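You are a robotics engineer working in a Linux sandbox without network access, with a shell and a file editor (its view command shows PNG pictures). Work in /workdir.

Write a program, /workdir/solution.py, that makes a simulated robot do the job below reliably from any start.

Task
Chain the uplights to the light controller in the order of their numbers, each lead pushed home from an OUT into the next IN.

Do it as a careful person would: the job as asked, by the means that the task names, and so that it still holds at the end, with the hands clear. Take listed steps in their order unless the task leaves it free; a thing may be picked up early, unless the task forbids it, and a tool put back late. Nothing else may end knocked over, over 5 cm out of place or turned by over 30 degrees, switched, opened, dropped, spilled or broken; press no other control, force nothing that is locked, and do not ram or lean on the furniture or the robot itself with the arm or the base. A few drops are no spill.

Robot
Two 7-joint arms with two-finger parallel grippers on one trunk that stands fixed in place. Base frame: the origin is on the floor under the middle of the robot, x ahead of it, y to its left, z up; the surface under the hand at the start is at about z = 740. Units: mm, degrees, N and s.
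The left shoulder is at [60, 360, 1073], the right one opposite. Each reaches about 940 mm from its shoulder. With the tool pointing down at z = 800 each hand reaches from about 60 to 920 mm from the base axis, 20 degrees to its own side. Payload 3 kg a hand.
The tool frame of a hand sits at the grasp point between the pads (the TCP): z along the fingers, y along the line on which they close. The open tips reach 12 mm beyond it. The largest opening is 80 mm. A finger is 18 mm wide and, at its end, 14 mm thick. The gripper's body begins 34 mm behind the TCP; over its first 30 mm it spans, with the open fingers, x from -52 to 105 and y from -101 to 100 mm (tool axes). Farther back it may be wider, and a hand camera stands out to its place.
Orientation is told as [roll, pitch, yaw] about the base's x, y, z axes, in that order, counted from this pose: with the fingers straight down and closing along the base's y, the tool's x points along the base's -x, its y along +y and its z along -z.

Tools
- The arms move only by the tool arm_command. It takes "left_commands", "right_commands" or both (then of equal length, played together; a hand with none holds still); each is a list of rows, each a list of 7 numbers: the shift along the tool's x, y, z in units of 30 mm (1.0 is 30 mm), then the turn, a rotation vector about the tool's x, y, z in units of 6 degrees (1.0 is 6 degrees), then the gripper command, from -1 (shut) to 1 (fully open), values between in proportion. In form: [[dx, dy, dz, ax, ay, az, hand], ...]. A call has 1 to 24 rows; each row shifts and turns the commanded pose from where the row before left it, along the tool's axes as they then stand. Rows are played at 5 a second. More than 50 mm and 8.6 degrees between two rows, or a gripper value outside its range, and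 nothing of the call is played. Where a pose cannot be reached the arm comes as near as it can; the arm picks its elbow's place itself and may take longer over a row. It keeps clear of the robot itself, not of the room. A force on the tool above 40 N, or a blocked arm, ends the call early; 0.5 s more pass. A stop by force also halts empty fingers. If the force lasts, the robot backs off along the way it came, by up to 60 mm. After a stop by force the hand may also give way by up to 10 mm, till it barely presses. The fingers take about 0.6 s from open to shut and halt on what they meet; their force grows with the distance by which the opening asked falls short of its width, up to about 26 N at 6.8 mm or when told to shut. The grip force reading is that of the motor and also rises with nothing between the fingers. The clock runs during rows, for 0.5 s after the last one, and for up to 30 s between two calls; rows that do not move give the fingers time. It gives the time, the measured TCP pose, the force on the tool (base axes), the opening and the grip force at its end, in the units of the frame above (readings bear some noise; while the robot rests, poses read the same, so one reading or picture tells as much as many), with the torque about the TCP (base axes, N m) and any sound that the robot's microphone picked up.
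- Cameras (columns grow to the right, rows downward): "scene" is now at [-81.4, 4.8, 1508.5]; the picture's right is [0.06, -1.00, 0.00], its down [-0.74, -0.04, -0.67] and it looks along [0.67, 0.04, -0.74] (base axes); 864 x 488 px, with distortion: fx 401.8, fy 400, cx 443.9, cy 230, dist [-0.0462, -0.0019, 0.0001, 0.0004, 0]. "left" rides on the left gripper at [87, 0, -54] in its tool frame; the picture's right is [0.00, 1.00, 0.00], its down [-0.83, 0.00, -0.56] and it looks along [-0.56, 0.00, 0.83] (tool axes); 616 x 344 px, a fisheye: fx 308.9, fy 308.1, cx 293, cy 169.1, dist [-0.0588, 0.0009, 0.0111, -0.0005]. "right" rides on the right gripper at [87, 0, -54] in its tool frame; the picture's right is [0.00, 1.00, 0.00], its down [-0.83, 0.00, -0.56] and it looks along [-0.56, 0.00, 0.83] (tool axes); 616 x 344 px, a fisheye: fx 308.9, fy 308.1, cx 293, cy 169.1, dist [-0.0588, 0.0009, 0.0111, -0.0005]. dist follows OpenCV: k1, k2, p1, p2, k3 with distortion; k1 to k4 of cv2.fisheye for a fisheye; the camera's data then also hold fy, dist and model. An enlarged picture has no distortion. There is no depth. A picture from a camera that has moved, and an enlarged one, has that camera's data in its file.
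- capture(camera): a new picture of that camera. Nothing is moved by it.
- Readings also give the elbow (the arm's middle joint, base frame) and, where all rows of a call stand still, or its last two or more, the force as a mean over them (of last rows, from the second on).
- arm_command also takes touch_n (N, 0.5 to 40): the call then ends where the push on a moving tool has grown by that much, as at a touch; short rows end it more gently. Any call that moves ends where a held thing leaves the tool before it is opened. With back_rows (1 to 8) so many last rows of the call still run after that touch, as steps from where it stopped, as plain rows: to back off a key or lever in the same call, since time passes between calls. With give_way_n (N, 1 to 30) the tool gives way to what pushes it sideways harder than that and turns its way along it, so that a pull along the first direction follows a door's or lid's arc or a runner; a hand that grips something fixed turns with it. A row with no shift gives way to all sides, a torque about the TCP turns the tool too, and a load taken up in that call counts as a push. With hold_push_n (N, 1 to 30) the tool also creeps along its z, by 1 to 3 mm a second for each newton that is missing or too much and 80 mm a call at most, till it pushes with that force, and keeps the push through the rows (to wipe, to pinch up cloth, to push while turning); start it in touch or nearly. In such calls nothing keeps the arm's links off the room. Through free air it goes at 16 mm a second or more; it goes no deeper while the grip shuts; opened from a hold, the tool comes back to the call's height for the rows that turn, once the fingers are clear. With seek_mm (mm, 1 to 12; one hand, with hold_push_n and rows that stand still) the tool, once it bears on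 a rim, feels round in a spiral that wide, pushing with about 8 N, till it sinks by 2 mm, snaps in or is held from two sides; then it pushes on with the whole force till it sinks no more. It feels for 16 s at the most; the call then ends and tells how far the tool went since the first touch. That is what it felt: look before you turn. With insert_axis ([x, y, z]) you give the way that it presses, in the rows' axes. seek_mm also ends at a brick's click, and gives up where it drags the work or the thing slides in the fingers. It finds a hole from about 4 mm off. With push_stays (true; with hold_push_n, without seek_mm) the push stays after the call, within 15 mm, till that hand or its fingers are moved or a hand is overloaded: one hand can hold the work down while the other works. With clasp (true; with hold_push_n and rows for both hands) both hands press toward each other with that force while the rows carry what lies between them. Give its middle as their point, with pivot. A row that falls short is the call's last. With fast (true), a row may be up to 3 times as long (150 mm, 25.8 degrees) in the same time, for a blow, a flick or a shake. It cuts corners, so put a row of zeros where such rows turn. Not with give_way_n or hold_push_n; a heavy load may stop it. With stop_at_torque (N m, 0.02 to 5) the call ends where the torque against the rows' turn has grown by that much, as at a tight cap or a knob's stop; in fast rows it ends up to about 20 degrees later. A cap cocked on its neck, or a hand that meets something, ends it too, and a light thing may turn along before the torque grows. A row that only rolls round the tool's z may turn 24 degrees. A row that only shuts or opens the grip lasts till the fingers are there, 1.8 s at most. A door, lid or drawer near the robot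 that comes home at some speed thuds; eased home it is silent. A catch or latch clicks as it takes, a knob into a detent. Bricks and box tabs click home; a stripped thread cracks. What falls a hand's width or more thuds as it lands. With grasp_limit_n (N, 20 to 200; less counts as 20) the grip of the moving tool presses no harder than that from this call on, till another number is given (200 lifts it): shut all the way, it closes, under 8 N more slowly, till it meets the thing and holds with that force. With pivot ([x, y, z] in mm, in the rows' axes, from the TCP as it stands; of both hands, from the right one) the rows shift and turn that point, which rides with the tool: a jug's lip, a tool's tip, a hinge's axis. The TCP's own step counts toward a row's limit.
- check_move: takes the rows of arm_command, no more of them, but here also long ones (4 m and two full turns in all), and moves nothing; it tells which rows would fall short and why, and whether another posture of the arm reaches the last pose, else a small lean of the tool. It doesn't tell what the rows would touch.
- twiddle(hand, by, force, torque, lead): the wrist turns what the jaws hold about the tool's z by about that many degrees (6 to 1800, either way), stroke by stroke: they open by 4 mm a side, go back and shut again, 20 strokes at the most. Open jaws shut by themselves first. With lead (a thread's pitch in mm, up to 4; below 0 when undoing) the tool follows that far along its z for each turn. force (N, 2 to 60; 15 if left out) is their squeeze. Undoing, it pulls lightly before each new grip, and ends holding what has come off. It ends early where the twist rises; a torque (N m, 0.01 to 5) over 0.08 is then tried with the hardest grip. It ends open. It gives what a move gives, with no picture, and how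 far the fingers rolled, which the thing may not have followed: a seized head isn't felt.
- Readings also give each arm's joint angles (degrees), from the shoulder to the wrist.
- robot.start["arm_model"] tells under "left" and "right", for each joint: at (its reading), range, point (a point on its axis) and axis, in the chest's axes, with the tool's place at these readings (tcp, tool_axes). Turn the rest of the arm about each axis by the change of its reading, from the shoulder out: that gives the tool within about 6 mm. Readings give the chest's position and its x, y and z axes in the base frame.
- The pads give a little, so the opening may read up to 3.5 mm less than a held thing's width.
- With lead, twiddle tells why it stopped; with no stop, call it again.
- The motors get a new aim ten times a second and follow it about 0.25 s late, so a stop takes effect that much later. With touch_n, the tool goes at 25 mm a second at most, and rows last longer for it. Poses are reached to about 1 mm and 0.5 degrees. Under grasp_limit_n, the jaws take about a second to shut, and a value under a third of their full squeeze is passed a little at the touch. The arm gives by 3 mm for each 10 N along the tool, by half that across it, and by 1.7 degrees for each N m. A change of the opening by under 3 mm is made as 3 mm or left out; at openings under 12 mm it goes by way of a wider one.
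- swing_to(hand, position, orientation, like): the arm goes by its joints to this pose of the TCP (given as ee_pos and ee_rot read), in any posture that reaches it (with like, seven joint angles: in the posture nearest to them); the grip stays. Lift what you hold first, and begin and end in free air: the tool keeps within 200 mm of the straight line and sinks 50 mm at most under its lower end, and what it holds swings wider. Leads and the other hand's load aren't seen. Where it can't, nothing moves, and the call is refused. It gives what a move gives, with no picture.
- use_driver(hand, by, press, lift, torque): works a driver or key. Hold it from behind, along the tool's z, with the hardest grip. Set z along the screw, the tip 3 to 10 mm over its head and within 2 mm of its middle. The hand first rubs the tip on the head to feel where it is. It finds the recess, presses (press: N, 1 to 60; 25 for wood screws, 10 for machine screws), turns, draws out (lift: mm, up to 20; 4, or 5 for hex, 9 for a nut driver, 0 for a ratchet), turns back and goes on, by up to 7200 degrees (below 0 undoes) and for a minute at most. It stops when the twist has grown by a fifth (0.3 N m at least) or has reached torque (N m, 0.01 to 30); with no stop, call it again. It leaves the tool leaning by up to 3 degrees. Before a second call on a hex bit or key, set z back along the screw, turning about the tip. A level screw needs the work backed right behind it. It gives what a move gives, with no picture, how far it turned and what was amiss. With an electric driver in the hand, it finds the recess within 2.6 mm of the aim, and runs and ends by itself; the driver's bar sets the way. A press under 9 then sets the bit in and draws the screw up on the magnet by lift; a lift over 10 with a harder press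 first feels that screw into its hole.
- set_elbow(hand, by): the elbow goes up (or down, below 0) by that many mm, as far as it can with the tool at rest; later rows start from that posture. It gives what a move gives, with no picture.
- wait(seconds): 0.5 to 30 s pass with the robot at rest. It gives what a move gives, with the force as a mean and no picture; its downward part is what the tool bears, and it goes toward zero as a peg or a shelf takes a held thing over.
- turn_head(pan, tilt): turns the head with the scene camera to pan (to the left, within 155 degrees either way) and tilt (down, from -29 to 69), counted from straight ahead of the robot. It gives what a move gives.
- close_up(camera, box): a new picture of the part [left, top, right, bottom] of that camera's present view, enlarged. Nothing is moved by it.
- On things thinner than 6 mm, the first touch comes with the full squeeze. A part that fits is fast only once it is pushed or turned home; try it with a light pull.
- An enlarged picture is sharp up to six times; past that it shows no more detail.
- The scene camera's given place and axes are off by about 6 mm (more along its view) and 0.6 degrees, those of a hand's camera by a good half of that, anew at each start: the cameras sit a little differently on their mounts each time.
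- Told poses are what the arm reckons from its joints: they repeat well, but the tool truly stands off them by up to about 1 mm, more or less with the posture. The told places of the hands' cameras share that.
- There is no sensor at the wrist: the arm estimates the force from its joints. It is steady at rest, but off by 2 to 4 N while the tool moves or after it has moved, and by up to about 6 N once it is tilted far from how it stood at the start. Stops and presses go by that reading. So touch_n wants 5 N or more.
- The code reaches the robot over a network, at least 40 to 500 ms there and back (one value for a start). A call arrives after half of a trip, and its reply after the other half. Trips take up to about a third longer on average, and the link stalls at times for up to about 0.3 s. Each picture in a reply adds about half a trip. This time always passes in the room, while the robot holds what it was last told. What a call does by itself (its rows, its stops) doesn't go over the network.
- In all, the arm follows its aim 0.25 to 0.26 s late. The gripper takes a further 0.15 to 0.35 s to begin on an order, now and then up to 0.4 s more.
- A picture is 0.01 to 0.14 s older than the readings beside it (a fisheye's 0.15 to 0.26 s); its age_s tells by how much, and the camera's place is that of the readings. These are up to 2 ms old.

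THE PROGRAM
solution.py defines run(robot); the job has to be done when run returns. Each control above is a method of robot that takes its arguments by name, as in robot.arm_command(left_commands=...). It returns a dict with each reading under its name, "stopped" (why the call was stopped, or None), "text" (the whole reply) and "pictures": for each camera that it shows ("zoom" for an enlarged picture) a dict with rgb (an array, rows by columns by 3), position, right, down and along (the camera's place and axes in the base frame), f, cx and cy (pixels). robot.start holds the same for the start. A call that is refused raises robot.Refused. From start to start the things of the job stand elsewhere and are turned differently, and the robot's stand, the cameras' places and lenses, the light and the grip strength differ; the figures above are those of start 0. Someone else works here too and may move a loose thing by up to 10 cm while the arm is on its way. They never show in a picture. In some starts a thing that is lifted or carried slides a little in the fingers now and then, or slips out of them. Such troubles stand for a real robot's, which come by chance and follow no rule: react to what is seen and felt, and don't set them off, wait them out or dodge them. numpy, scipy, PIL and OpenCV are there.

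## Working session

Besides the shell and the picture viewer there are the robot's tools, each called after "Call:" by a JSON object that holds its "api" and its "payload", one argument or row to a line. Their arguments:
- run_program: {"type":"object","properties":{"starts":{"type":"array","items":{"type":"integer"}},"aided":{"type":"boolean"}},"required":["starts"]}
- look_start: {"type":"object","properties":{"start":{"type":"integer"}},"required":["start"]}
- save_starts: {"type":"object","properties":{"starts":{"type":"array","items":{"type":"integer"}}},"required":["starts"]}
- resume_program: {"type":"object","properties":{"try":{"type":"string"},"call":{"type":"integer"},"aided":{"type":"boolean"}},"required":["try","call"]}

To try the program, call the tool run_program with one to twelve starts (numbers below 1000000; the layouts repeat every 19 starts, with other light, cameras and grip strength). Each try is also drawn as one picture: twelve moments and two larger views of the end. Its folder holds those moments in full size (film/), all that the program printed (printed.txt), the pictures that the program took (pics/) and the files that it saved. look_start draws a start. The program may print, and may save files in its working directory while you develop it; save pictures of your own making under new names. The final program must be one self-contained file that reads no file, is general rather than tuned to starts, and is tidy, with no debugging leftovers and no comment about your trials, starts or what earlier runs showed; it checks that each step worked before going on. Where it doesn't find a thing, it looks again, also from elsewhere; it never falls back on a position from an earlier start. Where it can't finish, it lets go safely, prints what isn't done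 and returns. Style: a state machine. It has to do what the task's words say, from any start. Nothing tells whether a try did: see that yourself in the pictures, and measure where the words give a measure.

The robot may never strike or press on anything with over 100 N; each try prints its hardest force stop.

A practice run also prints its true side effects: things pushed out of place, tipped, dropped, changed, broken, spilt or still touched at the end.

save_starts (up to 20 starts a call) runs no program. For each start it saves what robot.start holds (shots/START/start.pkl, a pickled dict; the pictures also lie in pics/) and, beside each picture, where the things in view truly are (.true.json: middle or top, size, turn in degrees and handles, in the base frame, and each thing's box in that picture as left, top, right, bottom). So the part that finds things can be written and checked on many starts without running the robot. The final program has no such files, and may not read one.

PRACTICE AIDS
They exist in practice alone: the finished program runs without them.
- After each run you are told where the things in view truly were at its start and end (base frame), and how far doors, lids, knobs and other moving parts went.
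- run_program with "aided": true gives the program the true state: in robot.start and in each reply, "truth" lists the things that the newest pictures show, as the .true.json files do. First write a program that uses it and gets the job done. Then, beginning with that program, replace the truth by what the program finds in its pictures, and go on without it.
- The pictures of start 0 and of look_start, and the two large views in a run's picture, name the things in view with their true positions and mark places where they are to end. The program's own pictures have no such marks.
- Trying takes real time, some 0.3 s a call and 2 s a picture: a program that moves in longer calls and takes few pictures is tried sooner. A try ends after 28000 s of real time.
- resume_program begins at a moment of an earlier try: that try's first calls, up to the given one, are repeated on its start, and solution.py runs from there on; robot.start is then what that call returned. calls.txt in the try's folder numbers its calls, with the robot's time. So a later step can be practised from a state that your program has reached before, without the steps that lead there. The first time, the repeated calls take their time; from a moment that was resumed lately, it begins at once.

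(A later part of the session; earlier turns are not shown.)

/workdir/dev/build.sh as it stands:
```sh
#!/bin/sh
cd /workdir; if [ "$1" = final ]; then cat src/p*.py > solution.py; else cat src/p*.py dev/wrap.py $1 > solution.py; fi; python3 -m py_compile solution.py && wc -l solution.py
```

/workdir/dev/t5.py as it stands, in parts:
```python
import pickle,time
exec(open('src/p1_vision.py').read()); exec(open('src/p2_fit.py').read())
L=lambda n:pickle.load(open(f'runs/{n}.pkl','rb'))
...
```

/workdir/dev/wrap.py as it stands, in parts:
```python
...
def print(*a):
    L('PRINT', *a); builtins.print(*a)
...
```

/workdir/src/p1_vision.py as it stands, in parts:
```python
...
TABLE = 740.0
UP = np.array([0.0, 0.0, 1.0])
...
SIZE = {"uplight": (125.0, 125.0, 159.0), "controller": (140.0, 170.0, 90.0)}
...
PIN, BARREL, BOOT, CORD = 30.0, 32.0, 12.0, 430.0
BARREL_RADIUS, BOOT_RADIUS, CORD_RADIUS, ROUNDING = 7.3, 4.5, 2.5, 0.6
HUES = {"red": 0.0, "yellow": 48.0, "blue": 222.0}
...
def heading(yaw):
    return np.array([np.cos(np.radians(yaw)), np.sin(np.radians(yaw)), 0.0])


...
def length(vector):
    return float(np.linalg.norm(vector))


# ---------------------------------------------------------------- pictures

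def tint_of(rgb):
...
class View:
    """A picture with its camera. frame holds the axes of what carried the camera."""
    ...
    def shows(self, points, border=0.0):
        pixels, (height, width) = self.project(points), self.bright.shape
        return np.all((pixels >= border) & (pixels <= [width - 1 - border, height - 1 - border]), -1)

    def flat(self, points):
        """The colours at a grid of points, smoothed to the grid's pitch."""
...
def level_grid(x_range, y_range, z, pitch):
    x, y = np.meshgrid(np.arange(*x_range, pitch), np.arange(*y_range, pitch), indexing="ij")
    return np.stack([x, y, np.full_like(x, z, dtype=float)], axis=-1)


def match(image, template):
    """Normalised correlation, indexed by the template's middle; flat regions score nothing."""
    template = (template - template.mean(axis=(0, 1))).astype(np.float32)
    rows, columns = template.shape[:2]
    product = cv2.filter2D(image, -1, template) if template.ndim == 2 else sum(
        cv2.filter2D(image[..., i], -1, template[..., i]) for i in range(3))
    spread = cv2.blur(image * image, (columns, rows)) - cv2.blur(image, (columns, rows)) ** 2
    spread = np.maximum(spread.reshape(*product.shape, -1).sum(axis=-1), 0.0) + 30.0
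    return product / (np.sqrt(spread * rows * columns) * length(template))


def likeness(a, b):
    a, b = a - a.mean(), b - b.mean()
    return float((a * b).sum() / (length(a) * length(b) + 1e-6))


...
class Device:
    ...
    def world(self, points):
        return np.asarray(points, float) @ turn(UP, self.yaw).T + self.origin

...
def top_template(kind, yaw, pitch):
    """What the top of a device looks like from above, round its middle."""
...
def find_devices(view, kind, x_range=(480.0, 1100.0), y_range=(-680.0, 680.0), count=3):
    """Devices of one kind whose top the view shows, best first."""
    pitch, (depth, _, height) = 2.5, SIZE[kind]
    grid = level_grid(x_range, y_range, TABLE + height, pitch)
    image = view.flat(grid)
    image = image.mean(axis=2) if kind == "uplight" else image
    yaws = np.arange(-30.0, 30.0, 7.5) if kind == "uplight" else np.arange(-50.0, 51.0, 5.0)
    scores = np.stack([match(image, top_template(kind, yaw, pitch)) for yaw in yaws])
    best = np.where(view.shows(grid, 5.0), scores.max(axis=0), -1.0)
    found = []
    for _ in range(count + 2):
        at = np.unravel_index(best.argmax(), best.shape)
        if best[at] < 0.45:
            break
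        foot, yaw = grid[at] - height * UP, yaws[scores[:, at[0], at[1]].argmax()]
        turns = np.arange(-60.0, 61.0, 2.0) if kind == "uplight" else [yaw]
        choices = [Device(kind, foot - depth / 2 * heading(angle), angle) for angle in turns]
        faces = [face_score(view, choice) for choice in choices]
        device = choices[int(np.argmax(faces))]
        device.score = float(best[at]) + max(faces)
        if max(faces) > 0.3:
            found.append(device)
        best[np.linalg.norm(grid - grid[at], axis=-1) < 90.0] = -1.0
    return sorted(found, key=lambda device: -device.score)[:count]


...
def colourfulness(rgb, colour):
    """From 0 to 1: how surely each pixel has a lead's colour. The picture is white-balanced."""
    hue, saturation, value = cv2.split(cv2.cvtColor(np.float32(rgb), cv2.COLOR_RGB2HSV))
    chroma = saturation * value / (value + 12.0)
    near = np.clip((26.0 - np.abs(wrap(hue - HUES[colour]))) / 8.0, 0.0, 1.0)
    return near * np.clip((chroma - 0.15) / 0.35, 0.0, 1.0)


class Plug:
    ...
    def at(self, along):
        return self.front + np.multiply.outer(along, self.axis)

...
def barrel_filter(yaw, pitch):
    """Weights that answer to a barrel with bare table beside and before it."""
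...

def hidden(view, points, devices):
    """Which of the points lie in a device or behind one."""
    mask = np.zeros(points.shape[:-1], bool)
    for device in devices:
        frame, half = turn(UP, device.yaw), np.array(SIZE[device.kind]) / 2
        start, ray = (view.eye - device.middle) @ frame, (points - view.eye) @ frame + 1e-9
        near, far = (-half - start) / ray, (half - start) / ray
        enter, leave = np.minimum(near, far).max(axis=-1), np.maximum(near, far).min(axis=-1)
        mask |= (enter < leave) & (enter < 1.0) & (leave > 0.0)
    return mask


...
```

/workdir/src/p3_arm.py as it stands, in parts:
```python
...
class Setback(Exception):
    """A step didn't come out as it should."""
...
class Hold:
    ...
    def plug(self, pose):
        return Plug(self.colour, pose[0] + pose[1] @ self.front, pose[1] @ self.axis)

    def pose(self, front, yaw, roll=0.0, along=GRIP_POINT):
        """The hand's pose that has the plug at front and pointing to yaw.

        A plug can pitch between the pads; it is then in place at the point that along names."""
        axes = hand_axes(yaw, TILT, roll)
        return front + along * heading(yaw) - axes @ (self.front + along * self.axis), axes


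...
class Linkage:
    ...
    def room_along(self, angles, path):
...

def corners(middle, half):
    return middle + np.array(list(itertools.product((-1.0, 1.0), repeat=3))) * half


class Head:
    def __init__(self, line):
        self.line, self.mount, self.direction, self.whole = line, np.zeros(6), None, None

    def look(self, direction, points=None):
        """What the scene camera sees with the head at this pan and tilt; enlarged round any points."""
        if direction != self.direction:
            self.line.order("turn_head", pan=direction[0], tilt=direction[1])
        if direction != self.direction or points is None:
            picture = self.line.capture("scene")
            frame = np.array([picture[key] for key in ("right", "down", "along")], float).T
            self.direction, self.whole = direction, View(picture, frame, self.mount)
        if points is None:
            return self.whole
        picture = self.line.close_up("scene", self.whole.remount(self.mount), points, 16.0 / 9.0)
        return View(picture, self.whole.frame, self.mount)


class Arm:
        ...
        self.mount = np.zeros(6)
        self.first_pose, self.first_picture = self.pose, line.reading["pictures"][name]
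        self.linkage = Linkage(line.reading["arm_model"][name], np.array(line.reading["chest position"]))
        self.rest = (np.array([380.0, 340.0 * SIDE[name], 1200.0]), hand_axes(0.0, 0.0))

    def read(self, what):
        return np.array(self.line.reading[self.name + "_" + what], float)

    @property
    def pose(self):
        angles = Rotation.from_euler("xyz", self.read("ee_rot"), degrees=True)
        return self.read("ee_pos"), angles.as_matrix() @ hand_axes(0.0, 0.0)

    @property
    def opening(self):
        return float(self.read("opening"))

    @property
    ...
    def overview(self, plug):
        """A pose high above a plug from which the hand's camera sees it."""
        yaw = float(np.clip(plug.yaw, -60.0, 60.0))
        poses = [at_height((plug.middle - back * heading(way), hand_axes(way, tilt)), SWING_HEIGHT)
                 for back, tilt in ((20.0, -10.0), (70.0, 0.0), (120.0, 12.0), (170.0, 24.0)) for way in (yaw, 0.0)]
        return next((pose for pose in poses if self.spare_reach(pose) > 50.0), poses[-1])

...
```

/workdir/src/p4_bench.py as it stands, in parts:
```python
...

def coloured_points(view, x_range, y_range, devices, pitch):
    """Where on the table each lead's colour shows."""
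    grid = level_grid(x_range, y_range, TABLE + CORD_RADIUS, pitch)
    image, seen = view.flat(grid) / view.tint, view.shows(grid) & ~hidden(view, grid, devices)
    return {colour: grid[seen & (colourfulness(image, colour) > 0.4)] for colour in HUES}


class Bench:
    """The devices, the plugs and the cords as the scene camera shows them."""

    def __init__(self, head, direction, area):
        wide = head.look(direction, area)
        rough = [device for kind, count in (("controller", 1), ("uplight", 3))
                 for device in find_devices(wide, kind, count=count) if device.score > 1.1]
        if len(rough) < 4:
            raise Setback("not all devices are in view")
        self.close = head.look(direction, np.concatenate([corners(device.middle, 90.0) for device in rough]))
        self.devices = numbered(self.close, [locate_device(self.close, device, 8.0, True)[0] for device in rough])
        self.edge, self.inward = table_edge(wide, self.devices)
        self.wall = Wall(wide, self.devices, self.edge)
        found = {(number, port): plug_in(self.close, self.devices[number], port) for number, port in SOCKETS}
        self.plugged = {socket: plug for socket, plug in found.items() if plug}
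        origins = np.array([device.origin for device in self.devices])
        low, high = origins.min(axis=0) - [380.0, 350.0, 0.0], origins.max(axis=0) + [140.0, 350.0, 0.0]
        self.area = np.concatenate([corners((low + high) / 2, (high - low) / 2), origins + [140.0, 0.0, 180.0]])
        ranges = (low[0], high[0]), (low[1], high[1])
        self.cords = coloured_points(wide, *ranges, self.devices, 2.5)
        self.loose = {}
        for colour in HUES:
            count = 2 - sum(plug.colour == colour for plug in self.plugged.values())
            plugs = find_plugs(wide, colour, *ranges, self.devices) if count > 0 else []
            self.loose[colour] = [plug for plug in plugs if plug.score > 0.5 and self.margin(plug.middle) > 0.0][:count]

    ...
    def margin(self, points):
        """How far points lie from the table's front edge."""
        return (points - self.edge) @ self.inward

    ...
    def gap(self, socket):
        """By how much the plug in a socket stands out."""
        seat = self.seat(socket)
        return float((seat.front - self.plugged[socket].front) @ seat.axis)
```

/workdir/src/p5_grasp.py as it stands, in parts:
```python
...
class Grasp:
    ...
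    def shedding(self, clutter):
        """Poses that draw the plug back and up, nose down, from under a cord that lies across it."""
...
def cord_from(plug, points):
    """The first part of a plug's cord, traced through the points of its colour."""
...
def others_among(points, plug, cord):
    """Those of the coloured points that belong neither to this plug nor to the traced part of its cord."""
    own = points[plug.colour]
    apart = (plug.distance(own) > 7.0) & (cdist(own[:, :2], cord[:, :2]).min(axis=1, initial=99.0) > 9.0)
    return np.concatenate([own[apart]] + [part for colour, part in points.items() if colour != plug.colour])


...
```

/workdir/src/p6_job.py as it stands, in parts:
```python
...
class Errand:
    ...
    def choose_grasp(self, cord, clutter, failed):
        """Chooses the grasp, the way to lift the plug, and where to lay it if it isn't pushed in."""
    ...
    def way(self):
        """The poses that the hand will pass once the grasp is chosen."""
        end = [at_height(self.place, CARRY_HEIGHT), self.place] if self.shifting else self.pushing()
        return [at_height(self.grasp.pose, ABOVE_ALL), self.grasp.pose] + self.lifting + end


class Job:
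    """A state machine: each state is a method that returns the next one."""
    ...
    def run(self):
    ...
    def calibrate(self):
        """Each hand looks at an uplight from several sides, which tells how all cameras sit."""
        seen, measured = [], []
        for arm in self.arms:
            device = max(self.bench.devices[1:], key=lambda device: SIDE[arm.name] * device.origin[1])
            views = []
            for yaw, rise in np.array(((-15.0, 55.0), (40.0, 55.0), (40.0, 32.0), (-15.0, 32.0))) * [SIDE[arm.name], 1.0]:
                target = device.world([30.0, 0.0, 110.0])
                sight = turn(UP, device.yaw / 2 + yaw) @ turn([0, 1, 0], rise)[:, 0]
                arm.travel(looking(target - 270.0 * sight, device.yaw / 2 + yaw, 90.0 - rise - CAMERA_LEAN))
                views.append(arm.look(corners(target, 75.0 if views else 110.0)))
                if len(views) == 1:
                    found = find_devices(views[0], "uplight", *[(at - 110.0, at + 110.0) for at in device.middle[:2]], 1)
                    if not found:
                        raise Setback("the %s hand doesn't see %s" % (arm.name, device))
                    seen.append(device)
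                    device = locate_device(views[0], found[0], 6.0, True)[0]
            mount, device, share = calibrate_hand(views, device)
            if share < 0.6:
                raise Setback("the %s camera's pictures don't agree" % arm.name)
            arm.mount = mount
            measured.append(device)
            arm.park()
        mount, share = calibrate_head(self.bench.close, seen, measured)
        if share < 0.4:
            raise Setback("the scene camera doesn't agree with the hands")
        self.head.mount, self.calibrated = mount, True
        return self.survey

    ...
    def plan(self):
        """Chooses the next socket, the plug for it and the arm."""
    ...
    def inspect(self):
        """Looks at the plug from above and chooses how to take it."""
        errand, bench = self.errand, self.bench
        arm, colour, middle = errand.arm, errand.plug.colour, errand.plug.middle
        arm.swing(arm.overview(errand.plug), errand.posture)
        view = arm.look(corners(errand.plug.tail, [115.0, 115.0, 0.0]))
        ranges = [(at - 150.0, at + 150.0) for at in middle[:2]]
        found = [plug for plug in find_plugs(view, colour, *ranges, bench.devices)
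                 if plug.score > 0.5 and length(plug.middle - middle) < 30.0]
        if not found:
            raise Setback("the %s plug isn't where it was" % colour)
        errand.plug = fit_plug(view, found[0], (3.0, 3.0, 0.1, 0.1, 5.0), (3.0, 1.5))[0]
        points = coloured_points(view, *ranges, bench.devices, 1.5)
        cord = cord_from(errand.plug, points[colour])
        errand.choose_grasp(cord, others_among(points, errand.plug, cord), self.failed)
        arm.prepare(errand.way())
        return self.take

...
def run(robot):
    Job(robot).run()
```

```bash
cd /workdir && cat > dev/o1.py <<'E'
import pickle,glob,time
for f in sorted(glob.glob('src/p[1-6]*.py')): exec(open(f).read())
def load(d,n):
    x=pickle.load(open('%s/v%d.pkl'%(d,n),'rb')); return View(x['picture'],x['frame'],x['mount'])
class R:
    Refused=KeyError
    start=pickle.load(open('shots/0/start.pkl','rb'))
class H:
    def __init__(s,*v): s.v=list(v)
    def look(s,*a): return s.v.pop(0)
if __name__=='__main__':
  d='runs/017_start0'
  for a in (11,15,19):
    j=Job(R); t=time.time(); j.bench=b=Bench(H(load(d,a),load(d,a+1)),None,None); print('bench',time.time()-t,b.wall.y,{k:b.gap(k) for k in b.plugged})
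    j.snapped={(0,'OUT')}; t=time.time(); s=j.plan(); e=j.errand; print(s.__name__,e.socket,e.arm.name,np.round(e.posture),e.shifting,e.roll,e.twist,time.time()-t)
    if s==j.inspect:
      for sh in (False,True):
        e.shifting=sh; cord=cord_from(e.plug,b.cords[e.plug.colour]); t=time.time()
        e.choose_grasp(cord,others_among(b.cords,e.plug,cord),[]); print('  ',e.grasp.pose[0].round(),e.place[0].round(),[p[0].round() for p in e.lifting],e.arm.linkage.room_along(np.array(e.posture),[e.arm.overview(e.plug)]+e.way()),time.time()-t)
      print([(p[0].round(),p[1][:,2].round(2)) for p in e.grasp.shedding(np.array([e.plug.at(-5.)]*5))])
E
python3 dev/o1.py
```

```text
bench 8.45519757270813 -578.812103490405 {}
inspect (0, 'OUT') left [ 60.  63. -91. 102.  55.  90. -63.] False 0.0 12.0 1.1903400421142578
   [648. 424. 756.] [649. 426. 756.] [array([634., 425., 782.]), array([619., 425., 825.])] 29.50544060895894 0.06509995460510254
   [648. 424. 756.] [646. 503. 756.] [array([634., 425., 782.]), array([619., 425., 825.])] 28.80499732644205 0.16237163543701172
[(array([641., 427., 759.]), array([ 0.47, -0.02, -0.88])), (array([595., 446., 771.]), array([ 0.29,  0.05, -0.96])), (array([579., 453., 807.]), array([ 0.04,  0.16, -0.99]))]
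bench 6.8683390617370605 -578.740942761325 {(0, 'OUT'): 1.210527583198157}
inspect (1, 'IN') left [ 96.  51. -96. 121.  58.  83.  29.] False 0.0 12.0 0.860102653503418
   [559. 206. 756.] [559. 206. 756.] [array([550., 195., 782.]), array([535., 195., 825.])] 21.52304550673057 0.03749537467956543
   [559. 206. 756.] [532. 231. 756.] [array([550., 195., 782.]), array([535., 195., 825.])] 21.52304550673057 0.0881190299987793
[(array([554., 200., 759.]), array([ 0.29,  0.37, -0.88])), (array([524., 160., 771.]), array([ 0.17,  0.22, -0.96])), (array([513., 147., 807.]), array([-0.,  0., -1.]))]
bench 5.270323753356934 -578.7260353359923 {(0, 'OUT'): 1.4541494044432624, (1, 'IN'): 4.099443814351424}
take_again (1, 'IN') right [ 79.  51. -73.  88.  50.  88.   7.] False 0.0 12.0 0.6494200229644775
```

```bash
cd /workdir && cat > dev/o2.py <<'E'
exec(open('dev/o1.py').read().split("if __name__")[0])
import cProfile,pstats
d='runs/017_start0'; h=H(load(d,15),load(d,16))
cProfile.run('Bench(h,None,None)','v/prof'); pstats.Stats('v/prof').sort_stats('cumtime').print_stats(16)
E
python3 dev/o2.py | tail -22 | cut -c1-150
```

```text
   Ordered by: cumulative time
   List reduced from 328 to 16 due to restriction <16>

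   ncalls  tottime  percall  cumtime  percall filename:lineno(function)
        1    0.000    0.000    8.301    8.301 {built-in method builtins.exec}
        1    0.001    0.001    8.301    8.301 <string>:1(<module>)
        1    0.010    0.010    8.300    8.300 <string>:75(__init__)
        3    0.162    0.054    3.943    1.314 <string>:329(find_plugs)
      164    3.197    0.019    3.197    0.019 {filter2D}
        2    0.039    0.019    2.834    1.417 <string>:215(find_devices)
       29    0.065    0.002    1.735    0.060 <string>:118(match)
       30    0.019    0.001    1.353    0.045 {built-in method builtins.sum}
       84    0.001    0.000    1.334    0.016 <string>:122(<genexpr>)
     3743    1.328    0.000    1.328    0.000 {method 'reduce' of 'numpy.ufunc' objects}
        4    0.442    0.111    1.057    0.264 <string>:317(hidden)
      359    0.016    0.000    0.844    0.002 <string>:103(flat)
      935    0.781    0.001    0.785    0.001 <string>:86(project)
      308    0.006    0.000    0.771    0.003 <string>:209(face_score)
      595    0.004    0.000    0.728    0.001 {method 'max' of 'numpy.ndarray' objects}
```

```bash
cd /workdir && python3 - <<'E'
def rep(a,b):
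    global s
    assert s.count(a)==1,(s.count(a),a); s=s.replace(a,b)
s=open('src/p1_vision.py').read()
a=s.index('def match(image'); b=s.index('def likeness')
s=s[:a]+'''def match(image, templates):
    """Normalised correlations with templates of one size, indexed by their middle; flat regions score nothing."""
    layers, size = cv2.split(image), templates[0].shape[1::-1]
    spread = np.maximum(sum(cv2.blur(layer * layer, size) - cv2.blur(layer, size) ** 2 for layer in layers), 0.0) + 30.0
    scores = []
    for template in templates:
        template = template - template.mean(axis=(0, 1))
        scores.append(sum(cv2.filter2D(layer, -1, part) for layer, part in zip(layers, cv2.split(template / length(template)))))
    return np.stack(scores) / np.sqrt(spread * size[0] * size[1])


'''+s[b:]
rep("scores = np.stack([match(image, top_template(kind, yaw, pitch)) for yaw in yaws])","scores = match(image, [top_template(kind, yaw, pitch) for yaw in yaws])")
a=s.index('def hidden(view')
s=s[:a]+'''class Ground:
    """A part of the table as one view shows it, laid flat at the height of a lying plug's axis."""

    def __init__(self, view, x_range, y_range, devices, pitch):
        self.eye, self.pitch = view.eye, pitch
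        self.grid = level_grid(x_range, y_range, TABLE + BARREL_RADIUS, pitch)
        image, seen = view.flat(self.grid) / view.tint, np.uint8(view.shows(self.grid))
        for device in devices:
            case = device.world(corners(0.0, 0.5) * SIZE[device.kind] + np.array(SIZE[device.kind]) * [0.5, 0.0, 0.5])
            cells = self.cells(self.lowered(case, TABLE + BARREL_RADIUS))
            cv2.fillConvexPoly(seen, cv2.convexHull(np.int32(np.clip(cells[:, ::-1], -1e4, 1e4))), 0)
        self.shade = image.max(axis=2) / np.median(image.max(axis=2))
        self.colours = {colour: colourfulness(image, colour) * seen for colour in HUES}

    def cells(self, points):
        return (points - self.grid[0, 0])[:, :2] / self.pitch

    def lowered(self, points, height):
        """Where the lines of sight through the points reach a height."""
        return self.eye + (points - self.eye) * (self.eye[2] - height) / np.maximum(self.eye[2] - points[:, 2:], 10.0)

    def points(self):
        """Where on the table each lead's colour shows."""
        return {colour: self.lowered(self.grid[layer > 0.4], TABLE + CORD_RADIUS) for colour, layer in self.colours.items()}

    def plugs(self, colour):
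        """The plugs of one colour, best first."""
        layer, found = self.colours[colour], []
        thick = np.argwhere(cv2.blur(layer, (round(12.0 / self.pitch),) * 2) > 0.45)
        if len(thick) == 0:
            return found
        low, high = np.maximum(thick.min(axis=0) - round(32.0 / self.pitch), 0), thick.max(axis=0) + round(32.0 / self.pitch)
        grid, part = (array[low[0]:high[0], low[1]:high[1]] for array in (self.grid, layer))
        yaws = np.arange(0.0, 180.0, 7.5)
        scores = np.stack([cv2.filter2D(part, -1, barrel_filter(yaw, self.pitch)) for yaw in yaws])
        best = scores.max(axis=0)
        while best.max() > 0.5 and len(found) < 4:
            at = np.unravel_index(best.argmax(), best.shape)
            middle, axis = grid[at], heading(yaws[scores[:, at[0], at[1]].argmax()])

            def mean(image, stretch):
                return float(map_coordinates(image, self.cells(middle + np.outer(stretch, axis)).T, order=1, mode="nearest").mean())

            boot, cord = np.arange(20.0, 27.0), np.arange(31.0, 44.0)
            forward = mean(self.shade, boot) - mean(self.shade, -boot) + mean(layer, -cord) - mean(layer, cord)
            axis = axis if forward > 0 else -axis
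            found.append(Plug(colour, middle + BARREL / 2 * axis, axis, float(best[at])))
            along, across = np.abs((grid - middle) @ axis), np.abs((grid - middle) @ np.cross(UP, axis))
            best[(np.hypot(along, across) < 14.0) | (across + 0.2 * along < 11.0)] = -1.0
        return found
'''
rep('''# ---------------------------------------------------------------- pictures
''','''def corners(middle, half):
    return middle + np.array(list(itertools.product((-1.0, 1.0), repeat=3))) * half


# ---------------------------------------------------------------- pictures
''')
rep("    return float(np.linalg.norm(vector))\n\n\ndef corners","    return float(np.linalg.norm(vector))\n\n\ndef corners")
open('src/p1_vision.py','w').write(s)
s=open('src/p3_arm.py').read()
a=s.index('def corners('); b=s.index('class Head:'); s=s[:a]+s[b:]
open('src/p3_arm.py','w').write(s)
s=open('src/p4_bench.py').read()
a=s.index('def coloured_points('); b=s.index('class Bench:'); s=s[:a]+s[b:]
a=s.index('        ranges = (low[0]'); b=s.index('    @property\n    def obstacles')
s=s[:a]+'''        ground = Ground(wide, (low[0], high[0]), (low[1], high[1]), self.devices, 2.0)
        self.cords, self.loose = ground.points(), {}
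        for colour in HUES:
            count = max(2 - sum(plug.colour == colour for plug in self.plugged.values()), 0)
            self.loose[colour] = [plug for plug in ground.plugs(colour) if self.margin(plug.middle) > 0.0][:count]

'''+s[b:]
open('src/p4_bench.py','w').write(s)
s=open('src/p6_job.py').read()
a=s.index('        ranges = [(at - 150.0'); b=s.index('        if not found:\n            raise Setback("the %s plug isn')
s=s[:a]+'''        ground = Ground(view, *[(at - 150.0, at + 150.0) for at in middle[:2]], bench.devices, 1.5)
        found = [plug for plug in ground.plugs(colour) if length(plug.middle - middle) < 30.0]
'''+s[b:]
rep("points = coloured_points(view, *ranges, bench.devices, 1.5)","points = ground.points()")
open('src/p6_job.py','w').write(s)
E
python3 dev/o2.py | tail -20 | cut -c1-150|head -12; cat > dev/o3.py <<'E'
exec(open('dev/o1.py').read().split("if __name__")[0])
import sys
d=sys.argv[1]
for a in sys.argv[2:]:
    a=int(a); b=Bench(H(load(d,a),load(d,a+1)),None,None); print(a,[(x.number,x.origin.round().tolist(),round(x.yaw)) for x in b.devices],{k:round(b.gap(k),1) for k in b.plugged},[(p.colour,p.front[:2].round().tolist(),round(p.yaw),round(p.score,2)) for c in b.loose for p in b.loose[c]])
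E
python3 dev/o3.py runs/017_start0 11 19
```

```text
   ncalls  tottime  percall  cumtime  percall filename:lineno(function)
        1    0.000    0.000    4.398    4.398 {built-in method builtins.exec}
        1    0.003    0.003    4.398    4.398 <string>:1(<module>)
        1    0.002    0.002    4.395    4.395 <string>:68(__init__)
        2    0.032    0.016    2.618    1.309 <string>:219(find_devices)
      164    1.607    0.010    1.607    0.010 {filter2D}
        2    0.033    0.017    1.521    0.760 <string>:122(match)
       40    0.020    0.000    1.447    0.036 {built-in method builtins.sum}
      100    0.001    0.000    1.419    0.014 <string>:129(<genexpr>)
      308    0.006    0.000    0.802    0.003 <string>:213(face_score)
      356    0.017    0.000    0.764    0.002 <string>:107(flat)
11 [(0, [661.0, 290.0, 740.0], 0), (1, [656.0, -72.0, 740.0], -5), (2, [651.0, 85.0, 740.0], 7), (3, [629.0, -243.0, 740.0], 6)] {} [('red', [586.0, 225.0], -23, 0.98), ('red', [678.0, 413.0], -23, 0.94), ('yellow', [576.0, -195.0], 23, 0.95), ('yellow', [654.0, -391.0], 23, 0.9), ('blue', [600.0, -49.0], 23, 0.96), ('blue', [516.0, 145.0], 23, 0.96)]
19 [(0, [663.0, 294.0, 740.0], -1), (1, [659.0, -72.0, 740.0], -6), (2, [651.0, 85.0, 740.0], 7), (3, [629.0, -243.0, 740.0], 6)] {(0, 'OUT'): 1.5, (1, 'IN'): 4.1} [('yellow', [576.0, -195.0], 23, 0.96), ('yellow', [654.0, -391.0], 23, 0.9), ('blue', [600.0, -49.0], 23, 0.96), ('blue', [513.0, 147.0], 30, 0.83)]
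```

```bash
cd /workdir && dev/build.sh
```

```text
1640 solution.py
```

Call:
{"api": "run_program", "payload": {
  "starts": [0,6],
  "aided": true
}}

```text
start 0: the program ran to its end; ended at 497 s after 265 calls; force stops 0; side effects: none; picture: runs/019_start0/film.png
truly, at the start (base frame, mm): red lead middle [510.0, 377.0, 743.0]; red plug middle [670.0, 415.0, 747.0], turned -116.0 degrees; red plug middle [577.0, 227.0, 747.0], turned -116.0 degrees; blue lead middle [432.0, -5.0, 743.0]; blue plug middle [507.0, 141.0, 747.0], turned -67.0 degrees; blue plug middle [589.0, -52.0, 747.0], turned -67.0 degrees; yellow lead middle [487.0, -342.0, 743.0]; yellow plug middle [567.0, -198.0, 747.0], turned -69.0 degrees; yellow plug middle [644.0, -393.0, 747.0], turned -69.0 degrees; uplight middle [691.0, -236.0, 819.0], turned -84.0 degrees; uplight middle [713.0, 92.0, 819.0], turned -83.0 degrees; uplight middle [718.0, -78.0, 819.0], turned -96.0 degrees; light controller middle [732.0, 290.0, 785.0], turned -90.0 degrees
truly, at the end (base frame, mm): red lead middle [542.0, 107.0, 765.0]; red plug middle [654.0, 245.0, 790.0], turned -90.0 degrees; red plug middle [651.0, -40.0, 790.0], turned -96.0 degrees; blue lead middle [519.0, 2.0, 764.0]; blue plug middle [641.0, 115.0, 790.0], turned -83.0 degrees; blue plug middle [644.0, -102.0, 790.0], turned -96.0 degrees; yellow lead middle [516.0, -88.0, 775.0]; yellow plug middle [618.0, -212.0, 790.0], turned 96.0 degrees; yellow plug middle [647.0, 53.0, 790.0], turned -83.0 degrees

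start 6: the program ran to its end; ended at 188 s after 110 calls; force stops 0; side effects: none; picture: runs/019_start6/film.png
truly, at the start (base frame, mm): red lead middle [403.0, 395.0, 737.0]; red plug middle [540.0, 484.0, 747.0], turned -96.0 degrees; red plug middle [517.0, 278.0, 747.0], turned -96.0 degrees; blue lead middle [470.0, 40.0, 744.0]; blue plug middle [590.0, 141.0, 747.0], turned -89.0 degrees; blue plug middle [605.0, -57.0, 747.0], turned -89.0 degrees; yellow lead middle [499.0, -52.0, 743.0]; yellow plug middle [597.0, 80.0, 747.0], turned -77.0 degrees; yellow plug middle [648.0, -124.0, 747.0], turned -78.0 degrees; uplight middle [774.0, 40.0, 819.0], turned -83.0 degrees; uplight middle [832.0, -142.0, 819.0], turned -113.0 degrees; uplight middle [756.0, 198.0, 819.0], turned -91.0 degrees
truly, at the end (base frame, mm): red lead middle [518.0, 318.0, 753.0]; red plug middle [725.0, 320.0, 790.0], turned -84.0 degrees; red plug middle [512.0, 212.0, 748.0], turned -114.0 degrees; blue lead middle [470.0, 40.0, 744.0]; blue plug middle [590.0, 141.0, 747.0], turned -89.0 degrees; blue plug middle [605.0, -57.0, 747.0], turned -89.0 degrees; yellow lead middle [499.0, -52.0, 743.0]; yellow plug middle [597.0, 80.0, 747.0], turned -77.0 degrees; yellow plug middle [648.0, -124.0, 747.0], turned -78.0 degrees
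Setback in survey: not all devices are in view
Setback in survey: not all devices are in view
Setback in survey: not all devices are in view
Setback in survey: not all devices are in view
Setback in survey: not all devices are in view
Setback in survey: not all devices are in view
Setback in survey: not all devices are in view
Setback in survey: not all devices are in view
Setback in survey: not all devices are in view
Setback in survey: not all devices are in view
Setback in survey: not all devices are in view
Setback in survey: not all devices are in view
Setback in survey: not all devices are in view
Setback in survey: not all devices are in view
Setback in survey: not all devices are in view
Not done: no plug is home in the OUT of the controller.
Not done: no plug is home in the IN of uplight 1.
Not done: no plug is home in the OUT of uplight 1.
Not done: no plug is home in the IN of uplight 2.
Not done: no plug is home in the OUT of uplight 2.
Not done: no plug is home in the IN of uplight 3.
```

```bash
cd /workdir; cat runs/019_start0/log.txt | grep -v '^   view' | cut -c1-200 | sed -n '14,200p' | sed 's/tilt 90//; s/   loose.*//' | grep .
```

```text
   calibrate_hand [0.21, -0.7, 1.98, 0.08, 0.22, 0.06] [651.1  85.7 740.6] 6.78 0.97 err [0.2 1.1] yaw -0.2
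   swing left [ 380.0  340.0 1200.0] J [1, -44, 2, 139, 1, 85, 2] off 0.28 dt 2.30
   locate_device uplight [ 632.6 -242.7  739.9] 5.84 share 0.91 moved [ 3.4  1.9 -0.1] -2.16 score 1.39 err [ 3.7 -0.3] yaw -0.2
   calibrate_hand [3.02, 0.64, -0.4, 0.12, 0.13, -0.04] [ 629.4 -243.1  740.0] 5.77 0.94 err [ 0.5 -0.8] yaw -0.2
   swing right [ 380.0 -332.4 1200.0] J [1, -44, 2, 139, 2, 85, 3] off 0.26 dt 2.50
   calibrate_head [-5.73, 8.33, 0.3, 0.48, -0.46, -0.44] 0.87
== survey #33 t 50.00
   devices 0:[662, 291] 0.1 () 1:[656, -72] -5.4 () 2:[651, 85] 6.9 () 3:[629, -243] 5.6 ()
   edge [361.4  13.0 740.2] wall -578.62 plugged []
== plan #35 t 50.00
   roll_and_twist 0.00 12.00 clear 16.71
   posture L 26.33 [60, 64, -91, 102, 55, 90, -64] cpu 0.61
== inspect #35 t 50.00 left (0, 'OUT') red J [1, -44, 2, 139, 1, 85, 2] op 80.00
   swing left [ 644.4  429.0 1010.0] J [60, 59, -88, 102, 51, 87, -62] off 4.14 dt 9.00
   fit_plug [677.4 413.0 747.3] -26.01 share 0.93 moved [-0.0 -0.8 -0.0] pitch -0.00 dyaw -3.51 err [0.5 1.5 0.3] yaw -0.0  | prior err [0.6 1.8 0.3] yaw 3.5 tilt 90
   best_grasp [653.2 424.8 747.3] -26.01 28.00 14.60 cost 0.00 gap 99.00 clear 13.80
   shifting False lifting 2 place [649.1 426.9 756.5]
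== take #38 t 59.90 left (0, 'OUT') red J [60, 59, -88, 102, 51, 87, -62] op 80.00
== aim #44 t 69.70 left (0, 'OUT') red J [58, 55, -67, 129, 107, 54, -104] op 13.40
   locate_device controller [661.1 292.0 739.3] 0.13 share 1.00 moved [-0.5  1.0 -0.8] 0.03 score 1.85 err [-0.9  2.1] yaw 0.1
   fit_plug [576.4 316.5 810.8] -0.02 share 0.86 moved [-0.5  0.8 -0.8] pitch 0.15 dyaw -0.01 err [ 0.4  0.5 -0.2] yaw -0.0  | prior err [ 0.9 -0.3  0.6] yaw -0.0 tilt 90
== enter #47 t 73.40 left (0, 'OUT') red J [84, 48, -64, 140, 117, 28, -75] op 13.40
   roll_and_twist 0.00 12.00 clear 16.64
   ! arm_command #51 stopped in row 12 (left hand): the force on the tool changed by as much as was asked; the commanded pose now lies on the row's line, as far along as the tool got None
     #51 d 11.94 off [-0.4 -0.4] F [4.0 0.6 0.2] err [ 0.1  1.6 -1.1] yaw -0.2  | err [-0.9  2.1] yaw 0.1
== push #51 t 81.60 left (0, 'OUT') red J [78, 55, -56, 126, 108, 24, -60] op 13.60
     #52 d 15.68 off [0.1 0.0] F [3.0 0.3 0.2] err [-0.2  1.  -0.6] yaw 0.6  | err [-0.9  2.1] yaw 0.1
     #53 d 18.17 off [-0.3  0.2] F [4.0 1.7 1.2] err [ 0.3  0.7 -0.5] yaw -0.3  | err [-0.9  2.1] yaw 0.1
     #54 d 19.94 off [-0.1  0.8] F [7.1 0.3 1.3] err [0.1 0.9 0.1] yaw 0.7  | err [-0.9  2.1] yaw 0.1
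     #55 d 21.03 off [-0.2  0.6] F [11.1  1.4 -0.2] err [ 0.2  0.8 -0.2] yaw 0.6  | err [-0.9  2.1] yaw 0.1
     #56 d 23.48 off [0.0 0.5] F [ 3.8 -0.1  0.7] err [ 0.6  1.  -0.1] yaw 0.8  | err [-0.9  2.1] yaw 0.1
     #57 d 26.24 off [-0.4  0.7] F [7.1 0.2 0.0] err [ 1.4  0.6 -0. ] yaw -0.3  | err [-0.9  2.1] yaw 0.1
     #58 d 28.66 off [-0.5  0.8] F [3.6 3.2 0.3] err [0.8 1.6 0.1] yaw -0.2  | err [-0.9  2.1] yaw 0.1
   ! arm_command #59 None snap
     #59 d 31.24 off [-0.6  1.2] F [8.4 0.2 2.6] err [1.4 1.5 0.5] yaw -0.0 tilt 89 | err [-0.9  2.1] yaw 0.1
== let_go #59 t 99.10 left (0, 'OUT') red J [68, 49, -47, 122, 103, 16, -60] op 13.60
== survey #61 t 103.30
   swing left [ 380.0  340.0 1200.0] J [1, -44, 2, 139, 1, 85, 2] off 0.08 dt 3.70
   swing right [ 380.0 -318.6 1200.0] J [2, -43, 4, 138, 3, 85, 4] off 0.30 dt 1.00
   devices 0:[662, 291] 0.1 () 1:[656, -72] -5.4 () 2:[651, 85] 6.9 () 3:[629, -243] 5.6 ()
   edge [361.4  13.0 740.2] wall -578.61 plugged [((0, 'OUT'), 'red', 0.85, 0.7)]
== plan #66 t 109.00
   roll_and_twist 0.00 12.00 clear 20.08
   posture L 21.78 [97, 38, -92, 122, 47, 75, 28] cpu 0.77
== inspect #66 t 109.00 left (1, 'IN') red J [1, -44, 2, 139, 1, 85, 2] op 23.60
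   swing left [ 554.7  205.2 1010.0] J [97, 36, -91, 122, 46, 74, 29] off 1.66 dt 8.60
   fit_plug [577.8 231.2 747.3] 48.52 share 1.00 moved [-0.3 -1.0 -0.0] pitch -0.00 dyaw -3.98 err [ 1.6  1.2 -0.7] yaw 0.5  | prior err [ 1.9  1.6 -0.7] yaw 4.5 tilt 90
   best_grasp [560.0 211.1 747.3] 48.52 28.00 14.60 cost 0.00 gap 39.69 clear 13.80
   shifting False lifting 4 place [556.9 207.6 756.5]
== take #69 t 118.60 left (1, 'IN') red J [97, 36, -91, 122, 46, 74, 29] op 23.60
== aim #75 t 129.20 left (1, 'IN') red J [104, 62, -67, 135, 62, 31, 42] op 13.80
   locate_device uplight [657.1 -70.8 739.2] -5.44 share 0.88 moved [ 1.2  0.7 -1.1] -0.05 score 1.58 err [1.3 1.3] yaw 0.6
   fit_plug [572.7 -17.9 851.1] -5.81 share 0.86 moved [-2.4  1.1 -1.4] pitch 0.32 dyaw -0.31 err [-0.3  0.8 -1. ] yaw 0.2  | prior err [ 2.1 -0.4  0.4] yaw 0.5 tilt 90
== enter #78 t 133.20 left (1, 'IN') red J [100, 48, -55, 123, 64, 16, -4] op 13.80
   roll_and_twist 0.00 12.00 clear 16.44
     #82 d 13.82 off [ 0.3 -0.5] F [ 1.7  1.5 -0.1] err [-0.2  1.5 -1.4] yaw 0.6 tilt 91 | err [1.3 1.3] yaw 0.6
== push #82 t 140.60 left (1, 'IN') red J [85, 60, -47, 105, 65, 18, -4] op 13.80
     #83 d 16.45 off [ 0.5 -0.5] F [3.2 3.4 1.1] err [ 0.5  1.4 -1.3] yaw 0.1 tilt 91 | err [1.3 1.3] yaw 0.6
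     #84 d 17.83 off [ 0.2 -0.6] F [ 7.4  1.2 -2.1] err [-0.1  1.  -0.5] yaw -0.4 tilt 91 | err [1.3 1.3] yaw 0.6
     #85 d 18.82 off [-0.2 -0.5] F [ 9.1  0.7 -1.7] err [-0.1  0.5 -0.6] yaw -0.4 tilt 91 | err [1.3 1.3] yaw 0.6
     #86 d 21.13 off [ 0.2 -0.2] F [ 5.9  2.6 -0.6] err [ 0.2  0.7 -1.2] yaw 0.5 tilt 91 | err [1.3 1.3] yaw 0.6
     #87 d 23.77 off [ 0.1 -0.1] F [ 3.6  3.3 -2.0] err [ 0.8  0.4 -1. ] yaw 0.3 tilt 91 | err [1.3 1.3] yaw 0.6
     #88 d 26.46 off [ 0.2 -0.0] F [ 6.6  2.1 -1.2] err [ 0.4  1.1 -1. ] yaw 0.3 tilt 91 | err [1.3 1.3] yaw 0.6
   ! arm_command #89 None snap
     #89 d 29.19 off [ 0.5 -0.3] F [ 6.7  1.4 -1.8] err [ 1.2  1.3 -1.2] yaw 0.2 tilt 91 | err [1.3 1.3] yaw 0.6
== let_go #89 t 155.90 left (1, 'IN') red J [79, 57, -42, 104, 55, 15, 1] op 13.80
== survey #91 t 159.70
   swing left [ 380.0  340.0 1200.0] J [1, -43, 2, 138, 1, 85, 2] off 0.22 dt 3.60
   devices 0:[661, 291] 0.2 () 1:[656, -71] -5.4 () 2:[651, 85] 6.9 () 3:[629, -243] 5.6 ()
   edge [361.4  13.1 740.2] wall -578.52 plugged [((0, 'OUT'), 'red', 0.84, 0.6), ((1, 'IN'), 'red', 0.87, 1.3)]
== plan #95 t 164.30
   roll_and_twist 0.00 12.00 clear 11.85
   posture R 27.82 [94, 56, -86, 101, 52, 89, -25] cpu 0.99
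== inspect #95 t 164.30 right (1, 'OUT') blue J [2, -43, 4, 138, 3, 85, 4] op 80.00
   swing right [ 566.4  -62.2 1010.0] J [94, 52, -84, 102, 49, 87, -24] off 3.68 dt 8.00
   fit_plug [596.1 -49.8 747.3] 23.36 share 1.00 moved [-0.5  0.3 -0.0] pitch -0.00 dyaw 0.86 err [ 0.4 -0.8  0.3] yaw 0.4  | prior err [ 0.9 -1.   0.3] yaw -0.5 tilt 90
   best_grasp [571.4 -60.5 747.3] 23.36 28.00 14.60 cost 0.00 gap 12.09 clear 13.80
   shifting False lifting 4 place [567.2 -62.3 756.5]
== take #98 t 173.40 right (1, 'OUT') blue J [94, 52, -83, 102, 49, 87, -24] op 80.00
== aim #103 t 183.00 right (1, 'OUT') blue J [106, 58, -65, 131, 109, 33, -61] op 13.70
   locate_device uplight [658.0 -72.1 738.3] -5.43 share 0.73 moved [ 1.9 -0.6 -1.9] -0.05 score 1.56 err [2.2 0. ] yaw 0.6
   fit_plug [ 568.2 -109.1  851.9] -5.14 share 0.82 moved [ 1.4 -0.4 -0.5] pitch 0.68 dyaw 0.07 err [ 1.3 -0.3 -1.2] yaw -0.1 tilt 91 | prior err [-0.2  0.1 -0.6] yaw -0.2 tilt 91
== enter #106 t 185.50 right (1, 'OUT') blue J [110, 58, -69, 134, 88, 26, -16] op 13.70
   roll_and_twist 0.00 12.00 clear 11.43
   ! arm_command #110 stopped in row 10 (right hand): the force on the tool changed by as much as was asked; the commanded pose now lies on the row's line, as far along as the tool got None
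     #110 d 9.01 off [ 0.3 -0.9] F [ 0.0  0.9 -1.1] err [ 1.2  0.1 -1.4] yaw 0.6 tilt 92 | err [2.2 0. ] yaw 0.6
== push #110 t 192.50 right (1, 'OUT') blue J [95, 68, -61, 119, 93, 27, -18] op 13.60
     #111 d 10.01 off [ 0.1 -0.2] F [ 2.9 -0.7 -1.5] err [ 1.2 -0.1 -0.8] yaw 0.7 tilt 92 | err [2.2 0. ] yaw 0.6
     #112 d 12.72 off [-0.0  0.1] F [ 5.1 -0.2 -1.5] op 13.40 err [ 0.9 -0.5 -0.5] yaw 0.6 tilt 92 | err [2.2 0. ] yaw 0.6
     #113 d 14.76 off [-0.1 -0.1] F [ 7.1 -0.5 -4.0] err [ 1.8  0.2 -0.7] yaw -0.4 tilt 92 | err [2.2 0. ] yaw 0.6
     #114 d 16.84 off [0.0 0.4] F [ 7.3 -1.5 -4.6] err [ 1.9  0.3 -0.2] yaw 0.8 tilt 92 | err [2.2 0. ] yaw 0.6
     #115 d 17.54 off [0.0 0.4] F [11.4 -0.2 -7.0] err [ 2.6  0.2 -0.2] yaw 0.5 tilt 91 | err [2.2 0. ] yaw 0.6
     #116 d 18.41 off [0.5 0.7] F [ 9.7  1.7 -3.9] err [2.5 0.6 0.1] yaw 0.8 tilt 91 | err [2.2 0. ] yaw 0.6
     #117 d 19.25 off [0.2 0.6] F [ 9.7  0.8 -4.4] err [3.4 0.4 0. ] yaw 0.9 tilt 91 | err [2.2 0. ] yaw 0.6
     #118 d 20.04 off [0.4 0.1] F [ 9.6  0.3 -5.8] err [ 3.1  0.4 -0.5] yaw 0.7 tilt 91 | err [2.2 0. ] yaw 0.6
     #119 d 20.98 off [0.3 0.5] F [13.0  3.3 -5.2] err [ 4.1  0.3 -0.2] yaw 0.6 tilt 91 | err [2.2 0. ] yaw 0.6
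     #120 d 21.42 off [0.2 0.5] F [ 9.7  0.9 -1.4] err [ 3.5  0.1 -0.2] yaw 0.7 tilt 91 | err [2.2 0. ] yaw 0.6
     #121 d 23.55 off [0.2 0.5] F [11.7  1.6 -4.7] err [ 4.7  0.1 -1.1] yaw 0.7 tilt 91 | err [2.2 0. ] yaw 0.6
     #122 d 26.55 off [0.5 0.3] F [ 3.7  0.8 -3.9] err [ 4.7  0.  -1.3] yaw 0.6 tilt 91 | err [2.2 0. ] yaw 0.6
     #123 d 28.01 off [0.1 0.2] F [ 6.7  0.0 -3.4] err [ 4.1 -0.6 -1.4] yaw 0.8 tilt 91 | err [2.2 0. ] yaw 0.6
   ! arm_command #124 None snap
     #124 d 30.89 off [0.5 0.0] F [ 5.8 -0.8 -3.8] err [ 3.9  0.6 -0.5] yaw 0.7 tilt 91 | err [2.2 0. ] yaw 0.6
== let_go #124 t 224.70 right (1, 'OUT') blue J [73, 49, -38, 118, 64, 6, -8] op 14.00
== survey #126 t 228.80
   swing right [ 380.0 -318.5 1200.0] J [2, -43, 4, 138, 3, 85, 5] off 0.24 dt 3.80
   devices 0:[662, 291] 0.1 () 1:[656, -72] -5.3 () 2:[651, 85] 6.9 () 3:[629, -243] 5.5 ()
   edge [361.5  20.7 740.2] wall -578.51 plugged [((0, 'OUT'), 'red', 0.85, 0.7), ((1, 'IN'), 'red', 0.87, 1.2), ((1, 'OUT'), 'blue', 0.88, 1.5)]
== plan #130 t 233.60
   roll_and_twist 0.00 12.00 clear 40.91
   posture L 23.60 [114, 50, -101, 128, 55, 83, 18] cpu 1.26
== inspect #130 t 233.60 left (2, 'IN') blue J [1, -43, 2, 138, 1, 85, 2] op 23.80
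   swing left [ 479.5  127.5 1010.0] J [115, 49, -100, 128, 54, 82, 18] off 1.58 dt 9.60
   fit_plug [514.4 145.8 747.3] 24.40 share 0.70 moved [ 1.4  0.1 -0.0] pitch -0.00 dyaw 1.90 err [ 1.7  1.3 -0.7] yaw 1.4  | prior err [ 0.2  1.4 -0.7] yaw -0.5 tilt 90
   best_grasp None [(True, 0, 14), (True, 0, 14), (True, 0, 14), (True, 0, 14), (True, 0, 14)]
   best_grasp [467.1 124.2 747.3] 25.87 0.00 5.00 cost 3.30 gap 16.93 clear 48.30
   free_spot [ 514.4 -154.2  747.3] 1.81
   shifting True lifting 4 place [ 462.4 -156.0  753.8]
== take #133 t 244.20 left (2, 'IN') blue J [115, 49, -100, 128, 54, 82, 18] op 23.80
== lay_down #138 t 253.70 left (2, 'IN') blue J [126, 55, -76, 145, 77, 54, 16] op 5.80
== let_go #140 t 259.70 left (2, 'IN') blue J [101, 72, -60, 95, 72, 60, 19] op 5.80
== survey #142 t 263.40
   swing left [ 380.0  340.0 1200.0] J [1, -44, 2, 139, 1, 85, 2] off 0.28 dt 3.70
   devices 0:[662, 291] 0.1 () 1:[656, -72] -5.3 () 2:[651, 85] 6.9 () 3:[629, -243] 5.5 ()
   edge [361.5  20.7 740.2] wall -578.50 plugged [((0, 'OUT'), 'red', 0.85, 0.7), ((1, 'IN'), 'red', 0.88, 1.3), ((1, 'OUT'), 'blue', 0.88, 1.5)]
== plan #146 t 268.70
   roll_and_twist 0.00 12.00 clear 40.90
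   posture L 21.25 [98, 48, -69, 88, 49, 85, 23] cpu 1.26
== inspect #146 t 268.70 left (2, 'IN') blue J [1, -44, 2, 139, 1, 85, 2] op 23.80
   ! refused swing_to it found no way there; nothing moved
   ! refused swing_to it found no way there; nothing moved
   swing left [ 476.9 -144.5 1010.0] J [23, 28, 31, 92, -7, 70, 54] off 100.27 dt 9.60
   fit_plug [ 511.7 -144.2  747.3] 3.04 share 0.84 moved [-2.7  0.3 -0.0] pitch -0.00 dyaw 3.04 err [0.7 0.3 0.3] yaw 0.0  | prior err [3.4 0.5 0.3] yaw -3.0 tilt 90
   best_grasp [ 484.8 -145.7  747.3] 3.04 28.00 14.60 cost 0.00 gap 25.27 clear 13.80
   shifting False lifting 2 place [ 480.2 -145.9  756.5]
   posture L 20.76 [98, 47, -69, 88, 49, 84, 23] cpu 1.39
   ! refused swing_to it found no way there; nothing moved
   ! refused swing_to it found no way there; nothing moved
   swing left [ 477.2 -145.0 1010.7] J [23, 28, 31, 92, -7, 70, 54] off 100.08 dt 3.80
== take #156 t 283.10 left (2, 'IN') blue J [23, 28, 31, 92, -7, 70, 54] op 23.80
== aim #162 t 292.20 left (2, 'IN') blue J [44, 34, 11, 112, -62, 33, 108] op 13.60
   locate_device uplight [652.3  86.0 739.1] 6.84 share 0.69 moved [ 1.1  0.6 -1.2] -0.05 score 1.50 err [1.4 1.4] yaw -0.2
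   fit_plug [560.4 120.7 852.0] 7.33 share 0.86 moved [-0.8  0.7 -0.4] pitch -0.36 dyaw 0.18 err [-0.4  0.9 -1. ] yaw 0.3  | prior err [ 0.4  0.2 -0.6] yaw 0.1 tilt 90
== enter #166 t 297.30 left (2, 'IN') blue J [27, 16, -3, 136, -75, 14, 103] op 13.60
   roll_and_twist 0.00 12.00 clear 39.55
     #170 d 13.86 off [-0.6  0.5] F [ 2.3 -1.1  0.0] err [-0.2  0.4 -0.6] yaw -0.3  | err [1.4 1.4] yaw -0.2
== push #170 t 304.60 left (2, 'IN') blue J [25, 32, -4, 121, -78, 11, 104] op 13.60
     #171 d 15.66 off [-0.3 -1.1] F [ 5.9 -1.4  1.4] err [-0.4  0.9 -1.2] yaw -0.2 tilt 91 | err [1.4 1.4] yaw -0.2
     #172 d 17.44 off [-0.5 -0.9] F [ 6.0 -1.7  1.0] err [ 0.4  0.8 -1. ] yaw -0.2 tilt 91 | err [1.4 1.4] yaw -0.2
     #173 d 18.56 off [-0.3 -0.8] F [ 8.3 -2.3  1.3] err [ 0.5  1.2 -1.9] yaw -0.2 tilt 91 | err [1.4 1.4] yaw -0.2
     #174 d 22.32 off [-0.2 -0.7] F [1.8 0.2 2.7] err [ 0.2  0.8 -1.8] yaw -0.2 tilt 91 | err [1.4 1.4] yaw -0.2
     #175 d 25.12 off [-0.4 -0.9] F [5.3 0.7 0.9] err [ 1.   0.8 -2. ] yaw -0.1 tilt 91 | err [1.4 1.4] yaw -0.2
     #176 d 27.73 off [-0.4 -0.7] F [ 7.1 -1.0  1.5] err [ 0.6  1.2 -1.8] yaw -0.2  | err [1.4 1.4] yaw -0.2
   ! arm_command #177 None snap
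     #177 d 29.21 off [-0.5 -0.9] F [ 4.1 -1.2  0.4] err [ 0.   0.4 -2.1] yaw -0.0 tilt 91 | err [1.4 1.4] yaw -0.2
== let_go #177 t 321.70 left (2, 'IN') blue J [31, 34, -11, 119, -68, 7, 96] op 13.90
== survey #179 t 325.30
   swing left [ 380.0  340.0 1200.0] J [1, -44, 2, 139, 1, 85, 2] off 0.16 dt 2.10
   devices 0:[661, 291] 0.2 () 1:[656, -72] -5.3 () 2:[651, 85] 6.9 () 3:[629, -243] 5.6 ()
   edge [361.5  20.6 740.2] wall -578.53 plugged [((0, 'OUT'), 'red', 0.85, 0.6), ((1, 'IN'), 'red', 0.88, 1.3), ((1, 'OUT'), 'blue', 0.88, 1.4), ((2, 'IN'), 'blue', 0.88, 0.9)]
== plan #183 t 328.40
   roll_and_twist 0.00 12.00 clear 40.02
   posture R 30.00 [-3, 11, -1, 112, -5, 66, -24] cpu 0.56
== inspect #183 t 328.40 right (3, 'IN') yellow J [2, -43, 4, 138, 3, 85, 5] op 24.00
   swing right [ 620.4 -404.2 1010.0] J [0, 11, -3, 112, -4, 66, -24] off 2.50 dt 7.20
```

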